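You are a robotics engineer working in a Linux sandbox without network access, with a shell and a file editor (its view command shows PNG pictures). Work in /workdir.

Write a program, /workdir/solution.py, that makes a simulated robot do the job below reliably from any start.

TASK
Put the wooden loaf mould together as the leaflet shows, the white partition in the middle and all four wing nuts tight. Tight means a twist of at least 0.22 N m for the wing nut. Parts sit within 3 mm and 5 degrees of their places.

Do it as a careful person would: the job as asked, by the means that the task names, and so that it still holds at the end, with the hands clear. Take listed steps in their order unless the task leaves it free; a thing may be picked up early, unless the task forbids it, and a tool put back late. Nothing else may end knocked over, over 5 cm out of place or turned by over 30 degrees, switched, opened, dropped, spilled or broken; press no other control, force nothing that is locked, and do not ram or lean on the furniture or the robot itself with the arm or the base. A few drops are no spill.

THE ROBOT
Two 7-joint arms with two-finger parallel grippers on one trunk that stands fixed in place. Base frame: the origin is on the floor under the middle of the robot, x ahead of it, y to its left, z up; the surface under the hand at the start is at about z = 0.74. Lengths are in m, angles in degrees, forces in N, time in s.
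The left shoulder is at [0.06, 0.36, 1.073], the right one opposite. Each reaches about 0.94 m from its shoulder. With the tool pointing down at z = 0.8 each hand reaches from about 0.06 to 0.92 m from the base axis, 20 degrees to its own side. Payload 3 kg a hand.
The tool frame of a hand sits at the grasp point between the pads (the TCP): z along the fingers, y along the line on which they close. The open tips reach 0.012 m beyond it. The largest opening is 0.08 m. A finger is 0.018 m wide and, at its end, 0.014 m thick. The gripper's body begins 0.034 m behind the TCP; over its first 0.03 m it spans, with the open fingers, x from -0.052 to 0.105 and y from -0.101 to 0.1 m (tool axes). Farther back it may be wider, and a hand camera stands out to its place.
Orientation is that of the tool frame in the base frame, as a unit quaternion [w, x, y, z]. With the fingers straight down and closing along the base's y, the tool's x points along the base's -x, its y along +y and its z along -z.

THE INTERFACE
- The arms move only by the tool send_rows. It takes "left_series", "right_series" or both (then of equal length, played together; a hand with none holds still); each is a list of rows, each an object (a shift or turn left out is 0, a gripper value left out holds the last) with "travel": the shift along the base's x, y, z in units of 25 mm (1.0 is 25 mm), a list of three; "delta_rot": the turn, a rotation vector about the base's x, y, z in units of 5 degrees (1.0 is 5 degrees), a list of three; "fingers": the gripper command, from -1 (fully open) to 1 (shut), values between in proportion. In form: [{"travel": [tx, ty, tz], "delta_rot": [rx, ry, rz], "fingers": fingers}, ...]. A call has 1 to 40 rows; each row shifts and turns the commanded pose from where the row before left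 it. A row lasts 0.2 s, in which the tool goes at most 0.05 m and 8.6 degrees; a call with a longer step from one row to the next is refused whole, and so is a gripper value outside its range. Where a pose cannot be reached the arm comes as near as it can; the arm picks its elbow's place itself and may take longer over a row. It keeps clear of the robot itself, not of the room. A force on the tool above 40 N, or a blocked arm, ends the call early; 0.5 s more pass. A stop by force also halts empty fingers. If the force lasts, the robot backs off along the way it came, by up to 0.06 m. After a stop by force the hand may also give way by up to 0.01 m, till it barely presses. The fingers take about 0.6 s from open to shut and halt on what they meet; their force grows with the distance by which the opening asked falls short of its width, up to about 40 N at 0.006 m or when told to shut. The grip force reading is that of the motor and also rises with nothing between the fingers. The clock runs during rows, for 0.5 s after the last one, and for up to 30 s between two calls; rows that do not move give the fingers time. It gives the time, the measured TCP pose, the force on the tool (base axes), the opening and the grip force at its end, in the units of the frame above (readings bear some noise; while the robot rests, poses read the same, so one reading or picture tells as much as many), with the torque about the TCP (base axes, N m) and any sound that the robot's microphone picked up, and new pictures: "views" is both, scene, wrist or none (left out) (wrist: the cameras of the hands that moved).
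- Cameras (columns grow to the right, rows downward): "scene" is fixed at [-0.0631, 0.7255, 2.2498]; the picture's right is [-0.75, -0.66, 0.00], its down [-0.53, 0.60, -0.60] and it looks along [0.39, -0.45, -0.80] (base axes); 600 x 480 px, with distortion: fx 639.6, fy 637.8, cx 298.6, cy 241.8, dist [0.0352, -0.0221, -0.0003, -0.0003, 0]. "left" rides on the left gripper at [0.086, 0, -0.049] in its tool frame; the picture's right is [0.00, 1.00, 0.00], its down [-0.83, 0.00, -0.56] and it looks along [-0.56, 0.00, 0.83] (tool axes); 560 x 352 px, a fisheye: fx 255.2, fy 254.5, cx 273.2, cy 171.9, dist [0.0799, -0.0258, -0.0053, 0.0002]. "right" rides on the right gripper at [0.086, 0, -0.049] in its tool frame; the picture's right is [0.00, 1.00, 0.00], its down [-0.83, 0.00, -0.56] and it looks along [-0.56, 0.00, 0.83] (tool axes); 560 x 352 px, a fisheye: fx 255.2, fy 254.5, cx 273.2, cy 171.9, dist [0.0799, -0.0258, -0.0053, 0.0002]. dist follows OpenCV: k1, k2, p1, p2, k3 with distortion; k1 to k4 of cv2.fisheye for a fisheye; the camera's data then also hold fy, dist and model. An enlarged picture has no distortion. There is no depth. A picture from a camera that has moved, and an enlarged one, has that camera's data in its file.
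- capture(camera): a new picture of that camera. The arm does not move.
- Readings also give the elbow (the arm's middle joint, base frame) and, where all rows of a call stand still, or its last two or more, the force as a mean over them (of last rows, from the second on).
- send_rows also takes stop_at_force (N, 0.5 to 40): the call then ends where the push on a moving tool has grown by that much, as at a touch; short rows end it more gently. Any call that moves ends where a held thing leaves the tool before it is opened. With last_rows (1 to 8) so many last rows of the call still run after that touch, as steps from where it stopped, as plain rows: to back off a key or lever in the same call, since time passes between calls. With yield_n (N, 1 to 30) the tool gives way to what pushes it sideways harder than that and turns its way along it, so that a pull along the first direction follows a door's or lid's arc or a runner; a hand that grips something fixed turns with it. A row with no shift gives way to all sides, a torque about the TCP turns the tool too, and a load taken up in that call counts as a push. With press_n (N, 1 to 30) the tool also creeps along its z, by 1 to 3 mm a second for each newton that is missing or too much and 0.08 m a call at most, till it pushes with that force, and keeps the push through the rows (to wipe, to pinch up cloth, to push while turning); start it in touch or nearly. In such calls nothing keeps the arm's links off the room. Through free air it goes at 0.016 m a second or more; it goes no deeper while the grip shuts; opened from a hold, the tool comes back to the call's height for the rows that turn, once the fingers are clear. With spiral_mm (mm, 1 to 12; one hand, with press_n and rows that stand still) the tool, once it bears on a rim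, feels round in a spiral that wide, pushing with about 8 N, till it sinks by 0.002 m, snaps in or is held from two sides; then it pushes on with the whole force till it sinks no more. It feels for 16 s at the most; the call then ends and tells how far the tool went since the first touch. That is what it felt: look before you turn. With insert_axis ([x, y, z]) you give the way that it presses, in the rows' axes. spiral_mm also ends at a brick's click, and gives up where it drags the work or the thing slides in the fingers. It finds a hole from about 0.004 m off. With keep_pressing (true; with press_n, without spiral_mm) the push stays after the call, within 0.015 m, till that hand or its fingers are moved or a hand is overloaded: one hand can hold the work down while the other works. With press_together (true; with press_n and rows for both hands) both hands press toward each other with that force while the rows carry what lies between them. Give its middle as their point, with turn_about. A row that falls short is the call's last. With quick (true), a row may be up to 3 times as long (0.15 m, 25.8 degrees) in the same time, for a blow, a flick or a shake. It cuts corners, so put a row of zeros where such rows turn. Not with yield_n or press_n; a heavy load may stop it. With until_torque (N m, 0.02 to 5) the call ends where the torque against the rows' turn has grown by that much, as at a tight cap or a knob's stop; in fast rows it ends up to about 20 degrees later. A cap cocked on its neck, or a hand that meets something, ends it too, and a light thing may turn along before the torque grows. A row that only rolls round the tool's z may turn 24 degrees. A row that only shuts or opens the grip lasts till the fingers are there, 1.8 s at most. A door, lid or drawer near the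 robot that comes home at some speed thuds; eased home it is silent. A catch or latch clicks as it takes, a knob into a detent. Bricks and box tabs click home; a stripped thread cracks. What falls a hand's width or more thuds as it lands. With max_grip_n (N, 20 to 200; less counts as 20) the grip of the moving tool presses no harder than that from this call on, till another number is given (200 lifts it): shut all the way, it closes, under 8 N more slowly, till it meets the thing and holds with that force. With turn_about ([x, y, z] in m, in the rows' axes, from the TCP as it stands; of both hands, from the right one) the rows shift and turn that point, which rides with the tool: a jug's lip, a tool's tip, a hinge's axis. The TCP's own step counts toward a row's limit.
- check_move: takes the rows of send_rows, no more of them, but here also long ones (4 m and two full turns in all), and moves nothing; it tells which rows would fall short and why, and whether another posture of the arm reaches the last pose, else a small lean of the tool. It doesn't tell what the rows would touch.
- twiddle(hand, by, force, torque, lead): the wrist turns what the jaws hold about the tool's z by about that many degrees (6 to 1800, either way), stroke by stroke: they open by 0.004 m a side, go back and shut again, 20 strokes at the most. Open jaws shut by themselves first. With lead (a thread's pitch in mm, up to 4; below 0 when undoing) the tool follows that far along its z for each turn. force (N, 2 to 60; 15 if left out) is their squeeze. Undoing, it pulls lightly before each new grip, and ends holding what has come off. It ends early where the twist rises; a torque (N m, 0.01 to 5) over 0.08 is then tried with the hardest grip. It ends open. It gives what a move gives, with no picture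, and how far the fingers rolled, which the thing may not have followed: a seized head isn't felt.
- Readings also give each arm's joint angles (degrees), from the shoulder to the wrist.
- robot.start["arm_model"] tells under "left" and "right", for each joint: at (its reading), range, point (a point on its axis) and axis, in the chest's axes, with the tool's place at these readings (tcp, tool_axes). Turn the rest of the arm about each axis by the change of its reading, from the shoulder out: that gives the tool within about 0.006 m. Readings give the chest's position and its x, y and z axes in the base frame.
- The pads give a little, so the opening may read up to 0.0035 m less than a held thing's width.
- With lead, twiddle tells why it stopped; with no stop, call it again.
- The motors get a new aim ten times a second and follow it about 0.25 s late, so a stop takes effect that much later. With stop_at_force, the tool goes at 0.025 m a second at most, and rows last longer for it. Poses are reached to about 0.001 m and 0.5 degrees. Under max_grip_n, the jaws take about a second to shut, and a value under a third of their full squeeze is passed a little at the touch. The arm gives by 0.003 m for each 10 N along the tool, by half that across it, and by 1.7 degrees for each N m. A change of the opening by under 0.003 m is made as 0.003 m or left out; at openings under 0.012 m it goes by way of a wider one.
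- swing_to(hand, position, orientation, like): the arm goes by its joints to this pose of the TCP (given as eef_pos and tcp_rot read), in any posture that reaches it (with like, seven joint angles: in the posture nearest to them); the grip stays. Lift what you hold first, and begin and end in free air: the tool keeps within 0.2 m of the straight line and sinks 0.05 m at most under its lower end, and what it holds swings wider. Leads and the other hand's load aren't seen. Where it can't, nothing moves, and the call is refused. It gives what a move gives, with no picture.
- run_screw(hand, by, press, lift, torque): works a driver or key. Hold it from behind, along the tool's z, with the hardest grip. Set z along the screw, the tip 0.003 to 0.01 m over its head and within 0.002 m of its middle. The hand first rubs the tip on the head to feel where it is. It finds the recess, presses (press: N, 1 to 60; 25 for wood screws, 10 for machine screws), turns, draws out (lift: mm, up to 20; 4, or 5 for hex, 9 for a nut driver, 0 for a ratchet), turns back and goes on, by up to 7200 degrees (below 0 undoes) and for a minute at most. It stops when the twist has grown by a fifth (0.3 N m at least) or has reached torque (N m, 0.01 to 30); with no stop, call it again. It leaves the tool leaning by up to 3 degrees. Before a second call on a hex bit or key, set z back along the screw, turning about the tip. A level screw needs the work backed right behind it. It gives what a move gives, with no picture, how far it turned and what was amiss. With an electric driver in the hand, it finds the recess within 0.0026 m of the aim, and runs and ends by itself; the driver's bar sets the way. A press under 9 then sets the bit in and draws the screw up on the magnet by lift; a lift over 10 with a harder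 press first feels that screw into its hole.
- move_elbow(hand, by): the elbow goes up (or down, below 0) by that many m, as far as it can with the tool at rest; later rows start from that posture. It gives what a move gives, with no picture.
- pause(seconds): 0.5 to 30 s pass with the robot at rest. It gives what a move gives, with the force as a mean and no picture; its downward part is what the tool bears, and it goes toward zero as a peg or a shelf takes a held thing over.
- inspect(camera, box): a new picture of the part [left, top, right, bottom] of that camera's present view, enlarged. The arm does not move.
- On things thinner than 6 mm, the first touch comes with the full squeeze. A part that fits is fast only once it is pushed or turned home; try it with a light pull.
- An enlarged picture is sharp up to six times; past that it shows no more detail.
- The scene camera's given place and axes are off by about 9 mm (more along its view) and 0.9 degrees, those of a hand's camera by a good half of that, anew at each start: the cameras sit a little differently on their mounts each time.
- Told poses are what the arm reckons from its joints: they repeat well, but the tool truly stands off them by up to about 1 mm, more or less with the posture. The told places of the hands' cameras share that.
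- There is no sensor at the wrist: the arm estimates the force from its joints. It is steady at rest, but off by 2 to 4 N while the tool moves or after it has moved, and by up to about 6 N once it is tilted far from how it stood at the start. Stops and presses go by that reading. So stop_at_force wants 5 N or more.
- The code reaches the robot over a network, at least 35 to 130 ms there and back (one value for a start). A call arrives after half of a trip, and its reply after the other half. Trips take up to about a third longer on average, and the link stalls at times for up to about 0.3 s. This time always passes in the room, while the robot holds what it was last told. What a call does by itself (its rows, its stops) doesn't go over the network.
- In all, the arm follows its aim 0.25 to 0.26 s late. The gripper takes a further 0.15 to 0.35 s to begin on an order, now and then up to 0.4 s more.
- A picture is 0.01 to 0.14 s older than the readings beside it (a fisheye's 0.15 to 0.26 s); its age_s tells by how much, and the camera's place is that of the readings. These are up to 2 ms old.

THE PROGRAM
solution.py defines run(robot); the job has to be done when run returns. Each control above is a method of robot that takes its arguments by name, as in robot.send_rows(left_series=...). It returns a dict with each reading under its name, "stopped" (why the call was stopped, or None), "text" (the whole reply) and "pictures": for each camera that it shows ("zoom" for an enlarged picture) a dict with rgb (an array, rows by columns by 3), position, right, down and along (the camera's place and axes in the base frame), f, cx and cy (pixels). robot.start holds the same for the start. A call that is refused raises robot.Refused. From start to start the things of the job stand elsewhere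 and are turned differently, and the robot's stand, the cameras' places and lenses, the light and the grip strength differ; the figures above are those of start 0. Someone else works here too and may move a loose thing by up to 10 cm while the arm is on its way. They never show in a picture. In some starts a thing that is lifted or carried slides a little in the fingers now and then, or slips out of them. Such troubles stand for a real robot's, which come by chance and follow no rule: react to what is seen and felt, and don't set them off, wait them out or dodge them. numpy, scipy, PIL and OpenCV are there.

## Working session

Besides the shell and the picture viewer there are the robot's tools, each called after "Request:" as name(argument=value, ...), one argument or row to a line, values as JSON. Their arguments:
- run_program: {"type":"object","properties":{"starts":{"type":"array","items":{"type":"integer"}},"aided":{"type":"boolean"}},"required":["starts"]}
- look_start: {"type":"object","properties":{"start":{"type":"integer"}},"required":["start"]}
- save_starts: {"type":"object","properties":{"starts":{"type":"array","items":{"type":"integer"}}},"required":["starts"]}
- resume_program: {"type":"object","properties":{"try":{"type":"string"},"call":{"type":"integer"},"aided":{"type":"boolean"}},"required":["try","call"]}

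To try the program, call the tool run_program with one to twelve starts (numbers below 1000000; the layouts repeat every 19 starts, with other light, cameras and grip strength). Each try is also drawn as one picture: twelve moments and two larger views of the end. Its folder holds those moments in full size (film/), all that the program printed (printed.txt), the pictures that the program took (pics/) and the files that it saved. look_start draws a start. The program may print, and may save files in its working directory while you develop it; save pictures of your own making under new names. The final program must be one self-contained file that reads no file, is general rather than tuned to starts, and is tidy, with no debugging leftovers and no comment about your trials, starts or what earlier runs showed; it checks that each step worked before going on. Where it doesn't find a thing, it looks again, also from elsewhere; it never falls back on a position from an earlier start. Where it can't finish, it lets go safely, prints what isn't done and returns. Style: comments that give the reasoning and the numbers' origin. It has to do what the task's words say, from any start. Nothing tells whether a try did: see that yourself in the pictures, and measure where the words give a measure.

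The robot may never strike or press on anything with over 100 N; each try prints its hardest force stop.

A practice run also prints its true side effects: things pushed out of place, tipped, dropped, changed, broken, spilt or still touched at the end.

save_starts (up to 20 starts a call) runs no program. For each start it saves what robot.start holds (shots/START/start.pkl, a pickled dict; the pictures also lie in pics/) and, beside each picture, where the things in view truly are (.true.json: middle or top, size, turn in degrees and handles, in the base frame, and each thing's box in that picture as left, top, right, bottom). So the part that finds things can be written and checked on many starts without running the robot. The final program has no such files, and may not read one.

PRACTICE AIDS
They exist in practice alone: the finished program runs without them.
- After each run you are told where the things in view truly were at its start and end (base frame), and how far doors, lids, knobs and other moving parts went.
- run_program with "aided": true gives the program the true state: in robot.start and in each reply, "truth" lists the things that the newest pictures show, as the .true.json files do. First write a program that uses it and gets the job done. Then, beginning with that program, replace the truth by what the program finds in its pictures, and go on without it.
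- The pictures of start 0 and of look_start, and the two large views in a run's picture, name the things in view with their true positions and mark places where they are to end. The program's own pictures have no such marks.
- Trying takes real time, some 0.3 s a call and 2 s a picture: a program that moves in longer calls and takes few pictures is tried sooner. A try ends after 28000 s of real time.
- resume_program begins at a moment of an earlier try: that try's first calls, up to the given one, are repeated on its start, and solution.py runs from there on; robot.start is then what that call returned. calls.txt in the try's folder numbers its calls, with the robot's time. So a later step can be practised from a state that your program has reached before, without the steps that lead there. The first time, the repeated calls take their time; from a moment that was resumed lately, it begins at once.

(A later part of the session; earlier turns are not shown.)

```bash
cd /workdir; wc -l src/*; cat tmp/fl.sh; cat tmp/dg.sh; tmp/fl.sh 031_start13 031_start17 | cut -c1-220
```

```text
    98 src/00_head.py
    93 src/10_cam.py
    60 src/11_boxes.py
   165 src/12_fit.py
   121 src/13_parts.py
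    83 src/15_cal.py
    82 src/16_nutfind.py
   145 src/17_find.py
   127 src/18_things.py
    69 src/20_kin.py
   246 src/30_arm.py
   201 src/40_bench.py
   260 src/50_wood.py
   204 src/55_right.py
   276 src/60_nuts.py
   278 src/70_screw.py
  2508 total
#!/bin/bash
# fallen-wood digest
for r in "$@"; do echo "== $r"; sed -n '/DROP\|slipped/,$p' runs/$r/log.txt | grep -E 'DROP|EXC|FALLEN|STAND|SLIDE|stood|on it|slid t|detour|GUARD|Error|truth.*tilt.: [1-9]|^(side|end wall|partition) ' | sed -E "s/'//g; s/name: //; s/centre: //; s/foot_top_z.*//; s/EXC carry_on > //" | cut -c1-170 | awk '!s[$0]++'; done
#!/bin/bash
for d in /workdir/runs/$1_start*; do echo "== $(basename $d) shuts $(grep -c ' shut t' $d/log.txt) pinches $(grep -c 'pinched t' $d/log.txt)"; grep -E "^EXC|^FALLEN|^STAND|^SLIDE|^OPEN|PRINT the mould|not done|GUARD|Traceback|^TIGHT" $d/log.txt | sed 's/ > line > send > call//; s/EXC carry_on > /! /; s/ > /./g' | awk '/^TIGHT/{printf "T%s ",$2; next} {print}' | cut -c1-${2:-130}; done
== 031_start13
DROP side [ 0.6151,-0.1726, 0.8511]
put_next > put_side > travel > line > send: harness drop
side right [0.   ,0.   ,0.053] 0.04 1.557
put_next > put_side > travel > line > send > send > g > call: the side slipped out of the fingers
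   truth {grooved side, [0.609, -0.145, 0.778], yaw: -15.0, tilt: 6, 
side left [0.   ,0.   ,0.053] 0.04 1.646
   detour 2 3
side left [0.   ,0.   ,0.053] 0.04 3.499
DROP side [ 0.609 ,-0.1433, 0.8328]
FALLEN side [ 0.6221,-0.1021, 0.7554] [ 0.02,-1.  ,-0.05] 0.6852
   truth {grooved side, [0.622, -0.102, 0.755], yaw: -12.0, tilt: 93, 
SLIDE side right [ 0.024,-0.012, 0.   ] 3 lean 0 [ 17., 30.,  8.,112., -7., 38.,-31.]
   on it 0.5 t=551.9 [ 0.6224,-0.1017, 0.7803] F [ 0.3,-1. , 0.5] T [-0.02,-0.1 , 0.11] op 0.0000 q7 -30 
   slid t=553.7 [ 0.6455,-0.1109, 0.7806] F [-4.4, 2.3, 6.2] T [-0.02,-0.17, 0.12] op 0.0000 q7 -32 
stand_up > slide_out: the side has been slid into the open
FALLEN side [ 0.6424,-0.1115, 0.7558] [ 0.02,-1.  ,-0.06] 0.6954
   truth {grooved side, [0.642, -0.111, 0.756], yaw: -12.0, tilt: 93, 
SLIDE side right [-0.036,-0.012, 0.   ] 4 lean 0 [ 16., 32.,  8.,109., -6., 40.,-33.]
   on it 0.5 t=682.7 [ 0.6423,-0.1112, 0.7807] F [-0.3,-0.2, 0.4] T [-0.24,-0.05, 0.06] op 0.0000 q7 -35 
   slid t=684.9 [ 0.6076,-0.1212, 0.7811] F [2.8,2.4,3.7] T [-0.04,-0.04,-0.01] op 0.0000 q7 -34 
FALLEN side [ 0.6091,-0.1216, 0.7562] [ 0.02,-1.  ,-0.05] 0.7069
   truth {grooved side, [0.609, -0.121, 0.756], yaw: -8.0, tilt: 94, 
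STAND side right lean 23 [-0.    ,-0.0037, 0.033 ] 0.08 [13.,44., 8.,86., 3.,72.,28.] 0
   stood 0.5 t=832.3 [ 0.612 ,-0.1858, 0.8815] F [-1.9,-0.7,-2.8] T [-0.05,-0.28, 0.01] op 0.0659 q7 -154 
STAND side right lean 78 [-0.   , 0.   , 0.055] 0.038 [  35.,  20.,  11., 138.,-100.,  77., -24.] 0
   stood -0.1 t=870.6 [ 0.6777,-0.1768, 0.8007] F [ 0. , 0.8,-2. ] T [-0.22, 0.08, 0.09] op 0.0240 q7 -183 
side right [0.   ,0.   ,0.053] 0.04 1.606
end wall left [0.   ,0.   ,0.053] 0.026 1.412
   detour 8 5
end wall right [0.   ,0.   ,0.053] 0.026 2.921
DROP end wall [ 0.7069,-0.0307, 0.9186]
put_next > put_wall > travel > line > send: harness drop
FALLEN end wall [ 0.6227,-0.0992, 0.745 ] [0.,1.,0.] 0.7522
   truth {end wall, [0.622, -0.099, 0.745], yaw: 98.0, tilt: 90, 
   stood 0.2 t=1132.5 [0.6107,0.1582,0.793 ] F [ 0.5,-0.1,-0.1] T [-0.14, 0.05, 0.08] op 0.0097 q7 -40 
   stood -0.1 t=1166.4 [ 0.6179,-0.224 , 0.7992] F [ 1.2, 0.1,-3.5] T [-0.25, 0.05, 0.1 ] op 0.0240 q7 11 
   stood -0.1 t=1212.3 [0.7364,0.2416,0.7991] F [ 0.8,-0.7,-1.9] T [0.15,0.07,0.09] op 0.0240 q7 -28 
stand_up > open_up: no hand can take the end wall
FALLEN end wall [ 0.6226,-0.0989, 0.745 ] [-0., 1., 0.] 0.7233
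GUARD stuck
== 031_start17
DROP side [ 0.5747,-0.0942, 0.906 ]
put_next > put_side > travel > line > send: harness drop
side right [0.   ,0.   ,0.053] 0.04 1.531
side left [0.   ,0.   ,0.053] 0.04 1.845
   detour 2 3
DROP side [0.6465,0.1113,0.9066]
FALLEN side [0.665 ,0.1128,0.752 ] [-0., 1.,-0.] 0.7186
   truth {grooved side, [0.666, 0.112, 0.752], yaw: -10.0, tilt: 90, 
STAND side left lean 24 [-0.    , 0.0037, 0.033 ] 0.08 [17.,59., 6.,59.,-1.,86.,11.] 0
   stood 0.2 t=451.0 [0.7158,0.1278,0.8752] F [-0.6,-1.2,-1.4] T [-0.04,-0.23,-0.09] op 0.0660 q7 -123 
STAND side left lean 78 [-0.   , 0.   , 0.055] 0.038 [  23.,  21.,   8., 136.,-145.,  60., -16.] 0
   stood -0.7 t=489.8 [0.7078,0.2004,0.8001] F [-2. , 0. ,-3.6] T [ 0.24,-0.17, 0.13] op 0.0239 q7 71 
side left [0.   ,0.   ,0.053] 0.04 2.101
end wall left [0.   ,0.   ,0.053] 0.026 1.412
put_next > put_wall > travel > line > send > send > g > call: the end wall slipped out of the fingers
FALLEN end wall [0.6953,0.3155,0.762 ] [-0.,-1., 0.] 0.7288
   truth {end wall, [0.696, 0.315, 0.763], yaw: 31.0, tilt: 90, 
STAND end wall left lean 48 [-0.03  ,-0.0107, 0.033 ] 0.08 [ 30., 49., -8., 85.,-39., 73.,-46.] 0
   stood -0.7 t=693.0 [0.7123,0.2082,0.8275] F [-0.7, 0.3,-1. ] T [-0.16,-0.05, 0.09] op 0.0653 q7 -127 
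STAND end wall left lean 42 [-0.015,-0.   , 0.056] 0.024 [  21.,  22.,  -6., 124., 122.,  13.,-131.] 0
   stood -3.2 t=724.3 [0.6998,0.2132,0.7977] F [-0.6, 0.7,-1.2] T [ 0.1 ,-0.32,-0.08] op 0.0097 q7 49 
end wall left [0.   ,0.   ,0.053] 0.026 1.514
end wall right [0.   ,0.   ,0.053] 0.026 2.369
DROP end wall [ 0.6999,-0.0528, 0.9204]
put_next > put_wall > travel > line > send: harness drop
FALLEN end wall [ 0.5322,-0.2335, 0.754 ] [0.09,1.  ,0.  ] 0.7573
   truth {end wall, [0.533, -0.233, 0.755], yaw: -150.0, tilt: 90, 
STAND end wall right lean 31 [-0.   , 0.011, 0.033] 0.08 [  26.,  12.,  -6., 143., 129.,   9.,-138.] 0
   stood -5.1 t=941.8 [ 0.5924,-0.2186, 0.7982] F [ 0.6,-1.1, 1.4] T [ 0.34,-0.07, 0.06] op 0.0649 q7 -20 
STAND end wall right lean 42 [0.03 ,0.   ,0.056] 0.024 [  -2.,  10.,   3., 140.,  82.,  35.,-131.] 0
stand_up > take > take > grasp: the fingers met something on the way to the end wall
FALLEN end wall [ 0.6011,-0.2202, 0.791 ] [ 1., 0.,-0.] 0.704
   truth {end wall, [0.602, -0.221, 0.791], yaw: -31.0, tilt: 90, 
STAND end wall right lean 42 [0.015,0.   ,0.056] 0.024 [  -1.,  12.,   4., 140.,  86.,  34.,-135.] 0
stand_up > put_aside > travel > line > send > send > g > call: the end wall slipped out of the fingers
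FALLEN end wall [ 0.5849,-0.2397, 0.791 ] [ 1.,-0., 0.] 0.6785
   truth {end wall, [0.585, -0.24, 0.791], yaw: -34.0, tilt: 90, 
STAND end wall right lean 42 [0.015,0.   ,0.056] 0.024 [  -1.,   9.,   2., 144.,  88.,  34.,-137.] 0
   detour 6 8
stand_up > put_aside > travel > detour > swing > g > call > call > _answer: it found no way there; nothing moved
survey > _survey1 > survey > g > find_parts > find_parts: not all the wooden parts were found
GUARD stuck
```

```bash
cd /workdir; cat src/00_head.py src/30_arm.py src/40_bench.py
```

```text
from collections import Counter
from itertools import islice, permutations, product

import cv2
import numpy as np
from scipy.ndimage import maximum_filter
from scipy.optimize import least_squares
from scipy.spatial.transform import Rotation as Rot

cv2.setNumThreads(1)
X, Y, Z = np.eye(3)
DOWN = np.diag([-1.0, 1.0, -1.0])       # fingers straight down, closing along the base's y
CAMERA = np.array([0.086, 0.0, -0.049])  # the hand camera's place in the tool frame
CAMERA_LEAN = 34.2                      # it looks this far off the tool's z, toward the fingers


class Trouble(Exception):
    """A step did not work."""


class Lost(Trouble):
    """A thing is not where it was, so the table has to be looked over again."""


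def turn(axis, degrees):
    return Rot.from_rotvec(np.radians(degrees) * unit(np.asarray(axis, float))).as_matrix()


def unit(v):
    return v / (np.linalg.norm(v, axis=-1, keepdims=True) + 1e-12)


def rotvec(R):
    """A rotation as a vector in degrees."""
    return np.degrees(Rot.from_matrix(R).as_rotvec())


def angle(a, b):
    return np.degrees(np.arccos(np.clip(unit(a) @ unit(b), -1, 1)))


def heading(v):
    return np.degrees(np.arctan2(v[1], v[0]))


class Pose:
    """A frame: its origin p and its axes, the columns of R."""
    def __init__(self, p=(0, 0, 0), R=np.eye(3)):
        self.p, self.R = np.array(p, float), np.array(R, float)

    def __matmul__(self, other):
        return Pose(self.p + self.R @ other.p, self.R @ other.R)

    def __call__(self, points):
        return np.asarray(points) @ self.R.T + self.p

    def inv(self):
        return Pose(-self.R.T @ self.p, self.R.T)

    def moved(self, shift):
        return Pose(self.p + shift, self.R)

    def back(self, way):
        """Drawn back along its own z, as a hand from its grip."""
        return self.moved(-way * self.R[:, 2])

    def turned(self, axis, degrees):
        return Pose(self.p, turn(axis, degrees) @ self.R)

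    def toward(self, other, share):
        step = Rot.from_rotvec(np.radians(rotvec(other.R @ self.R.T)) * share).as_matrix()
        return Pose(self.p + share * (other.p - self.p), step @ self.R)

    def gap(self, other):
        """Distance (m) and angle (degrees) to another pose."""
        return np.linalg.norm(other.p - self.p), np.linalg.norm(rotvec(other.R @ self.R.T))


def tilt(pose):
    return angle(pose.R[:, 2], Z)


def flat(x, y, z, yaw):
    return Pose([x, y, z], turn(Z, yaw))


def facing(point, eye):
    """A frame at the point with its z toward the eye."""
    z = unit(eye - point)
    x = unit(np.cross(Y if abs(z[1]) < 0.9 else X, z))
    return Pose(point, np.array([x, np.cross(z, x), z]).T)


def hand_axes(yaw, lean=0.0):
    """Fingers down, turned by yaw, then leaning so that the camera looks more steeply down."""
    return turn(Z, yaw) @ turn(Y, lean) @ DOWN




NEAREST, FARTHEST = 0.35, 0.785  # how far from its shoulder a hand works with ease, fingers down


class Arm:
    """One arm with its gripper and camera."""
    def __init__(self, bench, name):
        self.bench, self.robot, self.name = bench, bench.robot, name
        start = self.robot.start
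        self.chain = Chain(start['arm_model'][name], np.array(start['chest position']))
        self.sign = 1 if name == 'left' else -1
        self.fix = np.zeros(6)  # the camera mount's error
        self.load, self.hold = None, None  # what it carries, and that thing's pose in the tool frame
        self.aim, self.parked = self.pose, False

    def read(self, what):
        return np.array(self.bench.state[f'{self.name}_{what}'], float)

    @property
    def pose(self):
        w, x, y, z = self.read('tcp_rot')
        return Pose(self.read('eef_pos'), Rot.from_quat([x, y, z, w]).as_matrix())

    @property
    def q(self):
        return np.radians(self.read('joint angles'))

    @property
    def opening(self):
        return float(self.read('opening'))

    def stretch(self, point):
        """How far out from the shoulder a point lies; with the fingers straight down 0.805 m is the limit."""
        return np.linalg.norm((point - self.chain.point[0])[:2])

    def outward(self, point):
        return unit((point - self.chain.point[0]) * [1, 1, 0])

    def call(self, control, **arguments):
        """Work a control of the robot; gives why it was cut short, or None."""
        self.bench.state = getattr(self.robot, control)(**arguments)
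        stopped = self.bench.state['stopped']
        if stopped:
            self.aim = self.pose
        if self.load and (self.opening < 0.003 or 'left the tool' in (stopped or '')):
            lost, self.load = self.load, None
            lost.pose = self.pose @ self.hold
            if not lost.seat:
                self.bench.things.remove(lost)
            raise Lost(f'the {lost.name} slipped out of the fingers')
        return stopped

    def send(self, rows, **options):
        for i in range(0, len(rows), 40):
            stopped = self.call('send_rows', **{self.name + '_series': rows[i:i + 40]}, **options)
            if stopped:
                return stopped
            for one in rows[i:i + 40]:
                self.aim = nudged(self.aim, np.r_[np.multiply(one['travel'], 0.025), np.radians(one['delta_rot']) * 5])
            # The tool lands up to 0.7 mm off the commanded pose, so a reading corrects our account only in part.
            way, swing = self.aim.gap(self.pose)
            self.aim = self.pose if way > 0.003 or swing > 1.5 else self.aim.toward(self.pose, 0.25)
        return None

    def line(self, *goals, step=0.03, spin=8.0, still=1, **options):
        """Straight moves through these poses, at most step (m) and spin (degrees) a row."""
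        rows, here = [], self.aim
        for goal in goals:
            way, swing = goal.p - here.p, rotvec(goal.R @ here.R.T)
            rolls = not way.any() and np.linalg.norm(np.cross(swing, here.R[:, 2])) < 1e-6
            n = max(np.linalg.norm(way) / step, np.linalg.norm(swing) / (23 if rolls else spin))
            n = int(max(1, np.ceil(n - 1e-6)))
            rows += [row(way / n, swing / n)] * n
            here = goal
        return self.send(rows + [row()] * still, **options)

    def shift(self, by, **options):
        return self.line(self.aim.moved(by), **options)

    def roll_rows(self, degrees, pace=23):
        """Rows that roll clockwise about the tool's own z, which may go 24 degrees a row."""
        n = int(max(1, np.ceil(abs(degrees) / pace)))
        return [row(spin=self.aim.R[:, 2] * degrees / n)] * n

    def fingers(self, opening, **options):
        return self.send([row(opening=opening)], **options)

    def swing(self, goal, q):
        x, y, z, w = Rot.from_matrix(goal.R).as_quat().tolist()
        if self.call('swing_to', hand=self.name, position=goal.p.tolist(), orientation=[w, x, y, z],
                     like=np.degrees(q).tolist()):
            raise Trouble('the arm was stopped on its way')
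        self.aim = goal

    def body(self, pose, opening=None, q=None):
        """The hand with its load at this pose, and the forearm too if the joints are given."""
        body = HAND + Boxes(*finger_corners(self.opening if opening is None else opening))
        body = (body + self.load.shape.body.at(self.hold) if self.load else body).at(pose)
        return body if q is None else body + self.chain.forearm(q)

    def posture(self, pose, room, start=None):
        """A posture at the start (0.07 m above, if not given) from which the hand can come to this pose; or None."""
        for q in self.chain.postures(start or pose.moved(0.07 * Z)):
            low = self.chain.ik(q, pose)
            if low is not None and self.chain.forearm(low).gap(room) > 0:
                return q
        return None

    def corners(self, end, q, room):
        """Poses above a way's end that can be reached from it in a line: (level, cost, pose, joints)."""
        need, found = min(0.018, self.body(end).gap(room) - 0.001), []
        for height in (0, 0.87, 0.92, 0.97, 1.03, 1.1):
            for out in (0, 0.05, -0.06, -0.14):
                pose = end.moved(out * self.outward(end.p) + max(height - end.p[2], 0) * Z)
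                joints = self.chain.ik(q, pose)
                if joints is not None and all(self.body(end.toward(pose, t)).gap(room) >= need
                                              for t in (0.2, 0.4, 0.6, 0.8, 1)):
                    astray = bool(self.load) and self.bench.inside(pose.p) < 0.02  # nothing is to fall to the floor
                    found.append((height, pose.p[2] + abs(out) * (1 + 5 * astray), pose, joints))
        return found

    def route(self, goal, q):
        """Poses that lead to the goal clear of everything: up, across and down, as low as may be; or None.

        Across, the tool goes as the joints would, so that none meets a stop. The last joint's share
        is rolled apart, before or after, or else the arm would spread it over its elbow.
        """
        room = self.bench.room(self)
        ups, downs = self.corners(self.aim, self.q, room), self.corners(goal, q, room)
        pairs = [(up[1] + down[1], up[2:], down[2:]) for up in ups for down in downs if up[0] == down[0]]
        for _, (a, qa), (b, qb) in sorted(pairs, key=lambda pair: pair[0]):
            roll = np.degrees(qb[6] - qa[6]) * self.chain.clockwise
            n = int(max(1, a.gap(b)[0] / 0.035, np.abs(qb - qa)[:6].max() / 0.12)) + 1
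            rolls = np.linspace(0, roll, int(abs(roll) / (14 if self.load else 22)) + 2)
            needs = [min(0.018, self.body(end).gap(room) - 0.001) for end in (a, b)]
            for early in (True, False):
                joints = [np.r_[q6, (qb if early else qa)[6]] for q6 in np.linspace(qa[:6], qb[:6], n + 1)[1:-1]]
                across = [self.chain.fk(q7)[0] for q7 in joints]
                first = [a.turned(a.R[:, 2], d) for d in rolls[1:]] if early else []
                last = [] if early else [b.turned(b.R[:, 2], d - roll) for d in rolls[:-1]]
                poses, joints = first + across + last, [None] * len(first) + joints + [None] * len(last)
                if all(self.body(pose, q=q7).gap(room) >= np.interp(t, [0, 0.2, 0.8, 1], [needs[0], 0.018, 0.018, needs[1]])
                       for pose, q7, t in zip(poses, joints, np.linspace(0, 1, len(poses) + 2)[1:])):
                    # It rests a row at each corner, which the arm would cut otherwise.
                    return [a] * (1 + (a.p != self.aim.p).any()) + poses + [b] * (1 + (b.p != goal.p).any()) + [goal]
        return None

    def detour(self, goal, q):
        """Go round things by the joints: a tree of clear ways grows from either end toward random postures."""
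        room, chain, dice = self.bench.room(self), self.chain, np.random.default_rng(0)

        def gap(joints):
            pose, points, _ = chain.fk(joints)
            ahead = pose.p[0] > 0.28 and pose.p[2] < 1.3 and points[3, 2] > 1  # of the trunk, with the elbow up
            return self.body(pose, q=joints).gap(room) if ahead else -1

        ends = [(end, gap(end) - 0.002) for end in (self.q, q)]

        def toward(a, b):
            """The farthest posture on the straight way that keeps 15 mm clear, or less near an end that has less."""
            for joints in np.linspace(a, b, int(np.abs(b - a).max() / 0.025) + 2)[1:]:
                if gap(joints) < min(0.015, *(least + 0.03 * np.abs(joints - end).max() for end, least in ends)):
                    return a
                a = joints
            return b

        trees, aim = [[[self.q]], [[q]]], q
        for _ in range(400):
            for tree in trees:
                path = min(tree, key=lambda path: np.linalg.norm(path[-1] - aim))
                tree.append(path + [toward(path[-1], aim)])
            if all(tree[-1][-1] is aim for tree in trees):
                break
            aim = np.clip(q + dice.uniform() * (self.q - q) + dice.normal(size=7) * 0.4, chain.low, chain.high)
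        else:
            raise Trouble('there is no clear way for the hand')
        a, *path = trees[0][-1] + trees[1][-1][::-1]
        log('   detour', len(trees[0]), len(path))
        while path:
            skip = max([0] + [i for i, b in enumerate(path) if toward(a, b) is b])
            for joints in np.linspace(a, path[skip], int(np.abs(path[skip] - a).max() / 0.7) + 2)[1:]:
                self.swing(goal if np.allclose(joints, q) else chain.fk(joints)[0], joints)
                log('      leg', self.pose.p, np.degrees(self.q - joints).round(), self.bench.state['t'])
            a, path = path[skip], path[skip + 1:]

    def travel(self, goal, q=None):
        """Go through free air to a pose well clear of things."""
        self.bench.make_way(self)
        if q is None:
            postures = self.chain.postures(goal)
            if not postures:
                raise Trouble('a pose is out of reach')
            q = min(postures, key=lambda p: self.chain.strain(p) + 0.1 * abs(p[6] - self.q[6]))
        poses = self.route(goal, q)
        if poses and self.line(*poses, step=0.045, spin=8.5, still=2):
            raise Trouble('the hand was stopped on its way')
        sunk = self.chain.fk(q)[1][3, 2] - self.read('elbow')[2]
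        log('   travel', 't', self.bench.state['t'], goal.p, 'top %.2f' % max(p.p[2] for p in poses or [goal]), 'off %.1f %.1f' % (self.pose.gap(goal)[0] * 1000, self.pose.gap(goal)[1]), 'elbow %.2f sunk %.2f q7 %.0f' % (np.linalg.norm(self.read('elbow') - self.chain.fk(q)[1][3]), sunk, np.degrees(self.q - q)[6]))
        way, swing = self.pose.gap(goal)
        # There may have been no simple way, or the arm has picked its way into a stop, or turned its shoulder right round.
        if way > 0.005 or swing > 2.5 or abs(self.q[0] - q[0]) > np.radians(100):
            self.detour(goal, q)
        elif sunk > 0.04:
            self.call('move_elbow', hand=self.name, by=float(sunk))
            log('   elbow %.2f q7 %.0f' % (np.linalg.norm(self.read('elbow') - self.chain.fk(q)[1][3]), np.degrees(self.q - q)[6]), self.bench.state['t'], self.pose.gap(goal))
            self.aim = self.pose

    def view(self, pic):
        return View(pic, self.fix, self.pose.p, self.opening)

    def rest(self):
        """Let the arm come to rest and the pictures, up to 0.26 s old, catch up with it."""
        self.call('pause', seconds=0.5)

    def look(self):
        self.rest()
        return self.view(self.robot.capture(camera=self.name)['pictures'][self.name])

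    def zoom(self, points):
        """An enlarged picture round these points; a box of 58 px is the sharp six times."""
        right, down, along = (self.pose.R @ MOUNT).T
        eye = self.view(dict(self.robot.start['pictures'][self.name], right=right, down=down, along=along))
        uv = eye.project(points)
        half = np.clip(np.ptp(uv, axis=0).max(), 58, eye.h - 2) / 2
        mid = np.clip((uv.min(0) + uv.max(0)) / 2, half, np.array([eye.w, eye.h]) - half)
        box = [int(v) for v in (*(mid - half), *(mid + half))]
        return self.view(self.robot.inspect(camera=self.name, box=box)['pictures']['zoom'])


def row(shift=(0, 0, 0), spin=(0, 0, 0), opening=None):
    """One row of send_rows from a shift (m), a turn (degrees) and an opening (m)."""
    made = {'travel': [float(v) / 0.025 for v in shift], 'delta_rot': [float(v) / 5 for v in spin]}
    if opening is not None:
        made['fingers'] = float(np.clip(1 - opening / 0.04, -1, 1))
    return made


def camera_at(place, yaw, lean):
    """The tool pose that puts the hand camera at this place."""
    axes = hand_axes(yaw, lean)
    return Pose(np.array(place) - axes @ CAMERA, axes)


def cube(middle, half):
    return middle + half * np.array([[i, j, k] for i in (-1, 1) for j in (-1, 1) for k in (-1, 1)])


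# Camera place, yaw and lean for the left hand's survey; the right hand's is its mirror image. The views
# cover that half of the table from all round, with the hand above anything that stands there.
SURVEY = [((0.42, 0.36, 1.17), 0, 15), ((0.62, 0.36, 1.16), 0, 38), ((0.60, 0.47, 1.17), -75, 5),
          ((0.66, 0.25, 1.2), -165, 20), ((0.58, 0.2, 1.09), -100, 35), ((0.58, 0.08, 1.18), 70, 25),
          ((0.42, 0.06, 1.15), 0, 5)]
AREA = (0.58, 0.0), (0.33, 0.6)  # middle and half sizes of the part of the table that the hands can reach
WOOD = 'base', 'side', 'end wall', 'partition'


class Bench:
    """The two arms and what is known of the things before them."""
    def __init__(self, robot):
        self.robot, self.state = robot, robot.start
        self.arms = [Arm(self, 'left'), Arm(self, 'right')]
        self.things, self.points, self.surveys, self.first_views = [], np.zeros((0, 3)), 0, None
        self.handled, self.came_from = None, None  # the side or wall that was taken last, and from where
        self.pushes = []  # from where and which way fallen parts have been slid

    def named(self, *names):
        return [thing for thing in self.things if thing.name in names]

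    def loose(self, *names):
        return [thing for thing in self.named(*names) if not thing.seat]

    def seated(self, *names):
        return [thing for thing in self.named(*names) if thing.seat]

    @property
    def base(self):
        return self.named('base')[0]

    def mould(self):
        """The wooden parts put together so far, as one shape in the base's frame."""
        shape = Shape(1)
        for part in self.seated(*WOOD):
            shape.add(part.shape, part.seat)
        return shape

    def place_mould(self, pose):
        for part in self.seated(*WOOD, 'nut'):
            part.pose = pose @ part.seat

    def room(self, arm, *but):
        """Everything that this arm's hand could meet."""
        bodies = [thing.body for thing in self.things if thing not in (arm.load, *but)]
        bodies += [other.body(other.pose) for other in self.arms if other is not arm]
        return sum(bodies, Boxes([(0.2, -1, 0.6), (1.3, 1, TABLE)]))

    def inside(self, point):
        """How far a point surely lies within the table's edges: what lies between the things on it is table."""
        corners = [thing.pose(cube(0, np.r_[half, 0]))[:, :2] for thing, half in
                   [(self.base, BASE_HALF)] + [(board, BOARD_HALF) for board in self.named('board')]]
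        table = cv2.convexHull(np.float32(np.concatenate(corners)))
        return cv2.pointPolygonTest(table, (float(point[0]), float(point[1])), True)

    def free_spots(self, arm, taker, *but):
        """Places that both arms reach where a thing may be set down: on the boards or between them."""
        room = self.room(arm, *but)
        spots = [board.pose([x, y, BOARD - TABLE]) for board in self.named('board')
                 for x in np.linspace(-0.127, 0.127, 9) for y in np.linspace(-0.082, 0.082, 5)]
        spots += [np.array([x, y, TABLE]) for x in np.arange(0.33, 0.8, 0.035) for y in np.arange(-0.4, 0.4, 0.035)
                  if self.inside((x, y)) > 0.03]
        return [spot for spot in spots if all(NEAREST < one.stretch(spot) < FARTHEST - 0.02 for one in (arm, taker))
                and Boxes([spot + [-0.02, -0.02, 0.0035], spot + [0.02, 0.02, 0.05]]).gap(room) > 0]

    def park(self, arm):
        if not arm.parked:
            arm.travel(Pose([0.33, 0.52 * arm.sign, 1.08], hand_axes(25 * arm.sign)))
            arm.parked = True

    def make_way(self, arm):
        """Only one arm is over the table at a time."""
        if arm.parked:
            for other in self.arms:
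                self.park(other)
            arm.parked = False

    def look_over(self, arm):
        """Pictures of the arm's half of the table; the first ones also calibrate its camera."""
        self.make_way(arm)
        arm.fingers(0.08)
        views, aside = [], (0, 1, -1)[self.surveys % 3]  # each survey looks from somewhat other places
        on_end = self.handled and self.handled.shape is SIDE and abs(self.handled.pose.R[2, 0]) > 0.95
        for (x, y, z), yaw, lean in SURVEY:
            place = [x, (y + 0.025 * aside) * arm.sign, max(z, 1.22) if on_end else z]  # it may be 0.27 m tall now
            pose = camera_at(place, (yaw + 10 * aside) * arm.sign, lean)
            arm.swing(pose, arm.chain.postures(pose)[0])
            arm.rest()
            views.append(arm.look())
        if not arm.fix.any():
            pads = [arm.zoom(arm.pose(cube(np.array([0, side * 0.046, 0.001]), np.array([0.014, 0.014, 0.017]))))
                    for side in (-1, 1)]
            arm.fix, points = calibrate(views, pads)
            log('fix', arm.name, arm.fix, len(points))
            self.points = np.r_[self.points, points]
        return views

    def survey(self):
        """Look over the whole table."""
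        try:
            for arm in self.arms:
                self.park(arm)
            views = [view for arm in self.arms for view in self.look_over(arm)]
        finally:
            self.surveys += 1
        dump('survey%d' % self.surveys, [(pk(v), self.arms[i // 7].fix) for i, v in enumerate(views)])
        self.find_parts(views)

    def find_parts(self, views):
        """Find the mould as far as it is built, the loose wooden parts, the boards and the leaflet."""
        tops, lows = (EdgeMap(views, height, *AREA) for height in (0.81, 0.75))
        guesses = lows.rectangles(BASE_HALF, 4, TABLE)
        if self.things:
            guesses = alike(self.base.pose, both_ways(guesses))
        found = best_matches('base', [self.mould() if self.things else BASE], guesses, views, 1, [])
        if not found:
            raise Lost('the base was not found')
        if not self.things:
            self.things, self.first_views = found, views
            self.base.seat = Pose()
        self.place_mould(found[0].pose)
        log('mould', found[0].pose.p, found[0].support)
        boards, before = self.named('board'), self.loose(*WOOD)
        things = self.things = [part for part in self.seated(*WOOD, 'nut') if self.in_place(part, views)]
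        things += find_leaflet(self.points)
        for name, shape, half in (('side', SIDE, SIDE_HALF), ('end wall', WALL, WALL_HALF)):
            if self.lacking(shape):
                guesses = tops.rectangles(half, 10, 0.745)
                if shape is SIDE:
                    guesses = both_ways(guesses)
                elif self.handled:  # after a knock, a wall leans by 9 degrees in its cleats
                    guesses = [guess @ Pose(HEIGHT * Z, turn(X, lean)) @ Pose(-HEIGHT * Z)
                               for guess in guesses for lean in (0, -9, 9)]
                things += best_matches(name, [shape], guesses, views, self.lacking(shape), things)
        # A board's edges are faint, so each wall, if it stands in its cleats, also tells where one might lie.
        guesses = both_ways(lows.rectangles(BOARD_HALF, 5, TABLE) + [
            flat(*wall.pose([s * 0.04, s * y, 0])[:2], TABLE, heading(wall.pose.R[:, 0]))
            for wall in self.loose('end wall') for y in (0.03, -0.005) for s in (-1, 1)])
        for board in boards:
            things += best_matches('board', [board.shape], alike(board.pose, guesses), views, 1, things) or [board]
        things += best_matches('board', BOARDS, guesses, views, 2 - len(boards), things) if len(boards) < 2 else []
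        for board in self.named('board'):
            board.pose = flat(*board.pose.p[:2], TABLE, heading(board.pose.R[:, 0]))
        if len(self.named(*WOOD)) < 6 and self.handled:
            self.find_fallen(views, before)
        for thing in things:
            log('found', thing.name, thing.pose.p, heading(thing.pose.R[:, 0]), thing.support)
        if len(self.named(*WOOD)) < 6:
            if not any(part.fallen for part in self.loose(*WOOD)):
                raise Lost('not all the wooden parts were found')
            # What has fallen may hide the rest, so their places are kept clear till it has been taken away.
            things += [Thing('unseen', part.shape, part.pose) for part in before
                       if part.body.gap(bulk(self.named(*WOOD))) > -0.004]
        elif not self.named('partition'):
            max(self.loose('end wall'), key=lambda wall: brightness(wall, views, things)).name = 'partition'

    def lacking(self, shape):
        return (2 if shape is SIDE else 3) - sum(thing.shape is shape for thing in self.things)

    def find_fallen(self, views, before):
        """Find the sides and walls that don't stand any more: round the one that was held last, or where they stood."""
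        last = self.handled.pose
        for name, shape in (('side', SIDE), ('end wall', WALL)):
            for _ in range(self.lacking(shape)):
                taken = bulk(self.named(*WOOD))
                seeds = [part.pose @ Pose(MIDDLE) for part in [self.handled, *before]
                         if part.shape is shape and (part is self.handled or part.body.gap(taken) > -0.004)]
                edges = NewEdges(views, self.first_views, last(MIDDLE), self.named(*WOOD))
                guesses = edges.search(shape.body.half[0], [last(MIDDLE)] + [seed.p for seed in seeds])
                log('   search', edges.dbg.round(1))
                for part in best_fallen(name, shape, guesses + seeds, views, self.named(*WOOD, 'board', 'leaflet')):
                    part.pose = way_up(part, last, self.came_from)
                    log('FALLEN', name, part.pose(MIDDLE), part.pose.R[2].round(2), part.support)
                    self.things.append(part)

    def in_place(self, part, views):
        """Whether the pictures show a side or wall where it was put."""
        if part.name in ('base', 'nut'):
            return True
        pose, support, _ = fit(part.shape, part.pose, views, (0.003, 0.0015), (0.003, 0.003, 0.003, 1, 1, 2),
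                               screens(self.seated(*WOOD), part))
        log('   in place', part.name, (part.pose.inv() @ pose).p * 1000, support)
        return support > 0.3

    def refit(self, shape, pose, views, others=(), reaches=(0.004, 0.002, 0.001, 0.0007), least=0.4):
        """The pose of a standing thing, fitted anew; None if it is not there any more."""
        new, support, count = fit(shape, pose, views, reaches, (0.005, 0.005, 0.0007, 0.1, 0.1, 2), others)
        log('   refit', (new.p - pose.p) * 1000, rotvec(new.R @ pose.R.T).round(2), support, count)
        keep('refit', views[0], shape, new)
        return new if support > least and count > 10 else None

    def refit_mould(self, views, arm):
        others = [thing for thing in self.things if thing not in self.seated(*WOOD)]
        if arm.load:
            arm.load.pose = arm.pose @ arm.hold
        pose = self.refit(self.mould(), self.base.pose, views, screens(others), (0.006, 0.003, 0.0015, 0.001), 0.3)
        if not pose:
            raise Lost('the mould has been moved')
        self.place_mould(pose)
```

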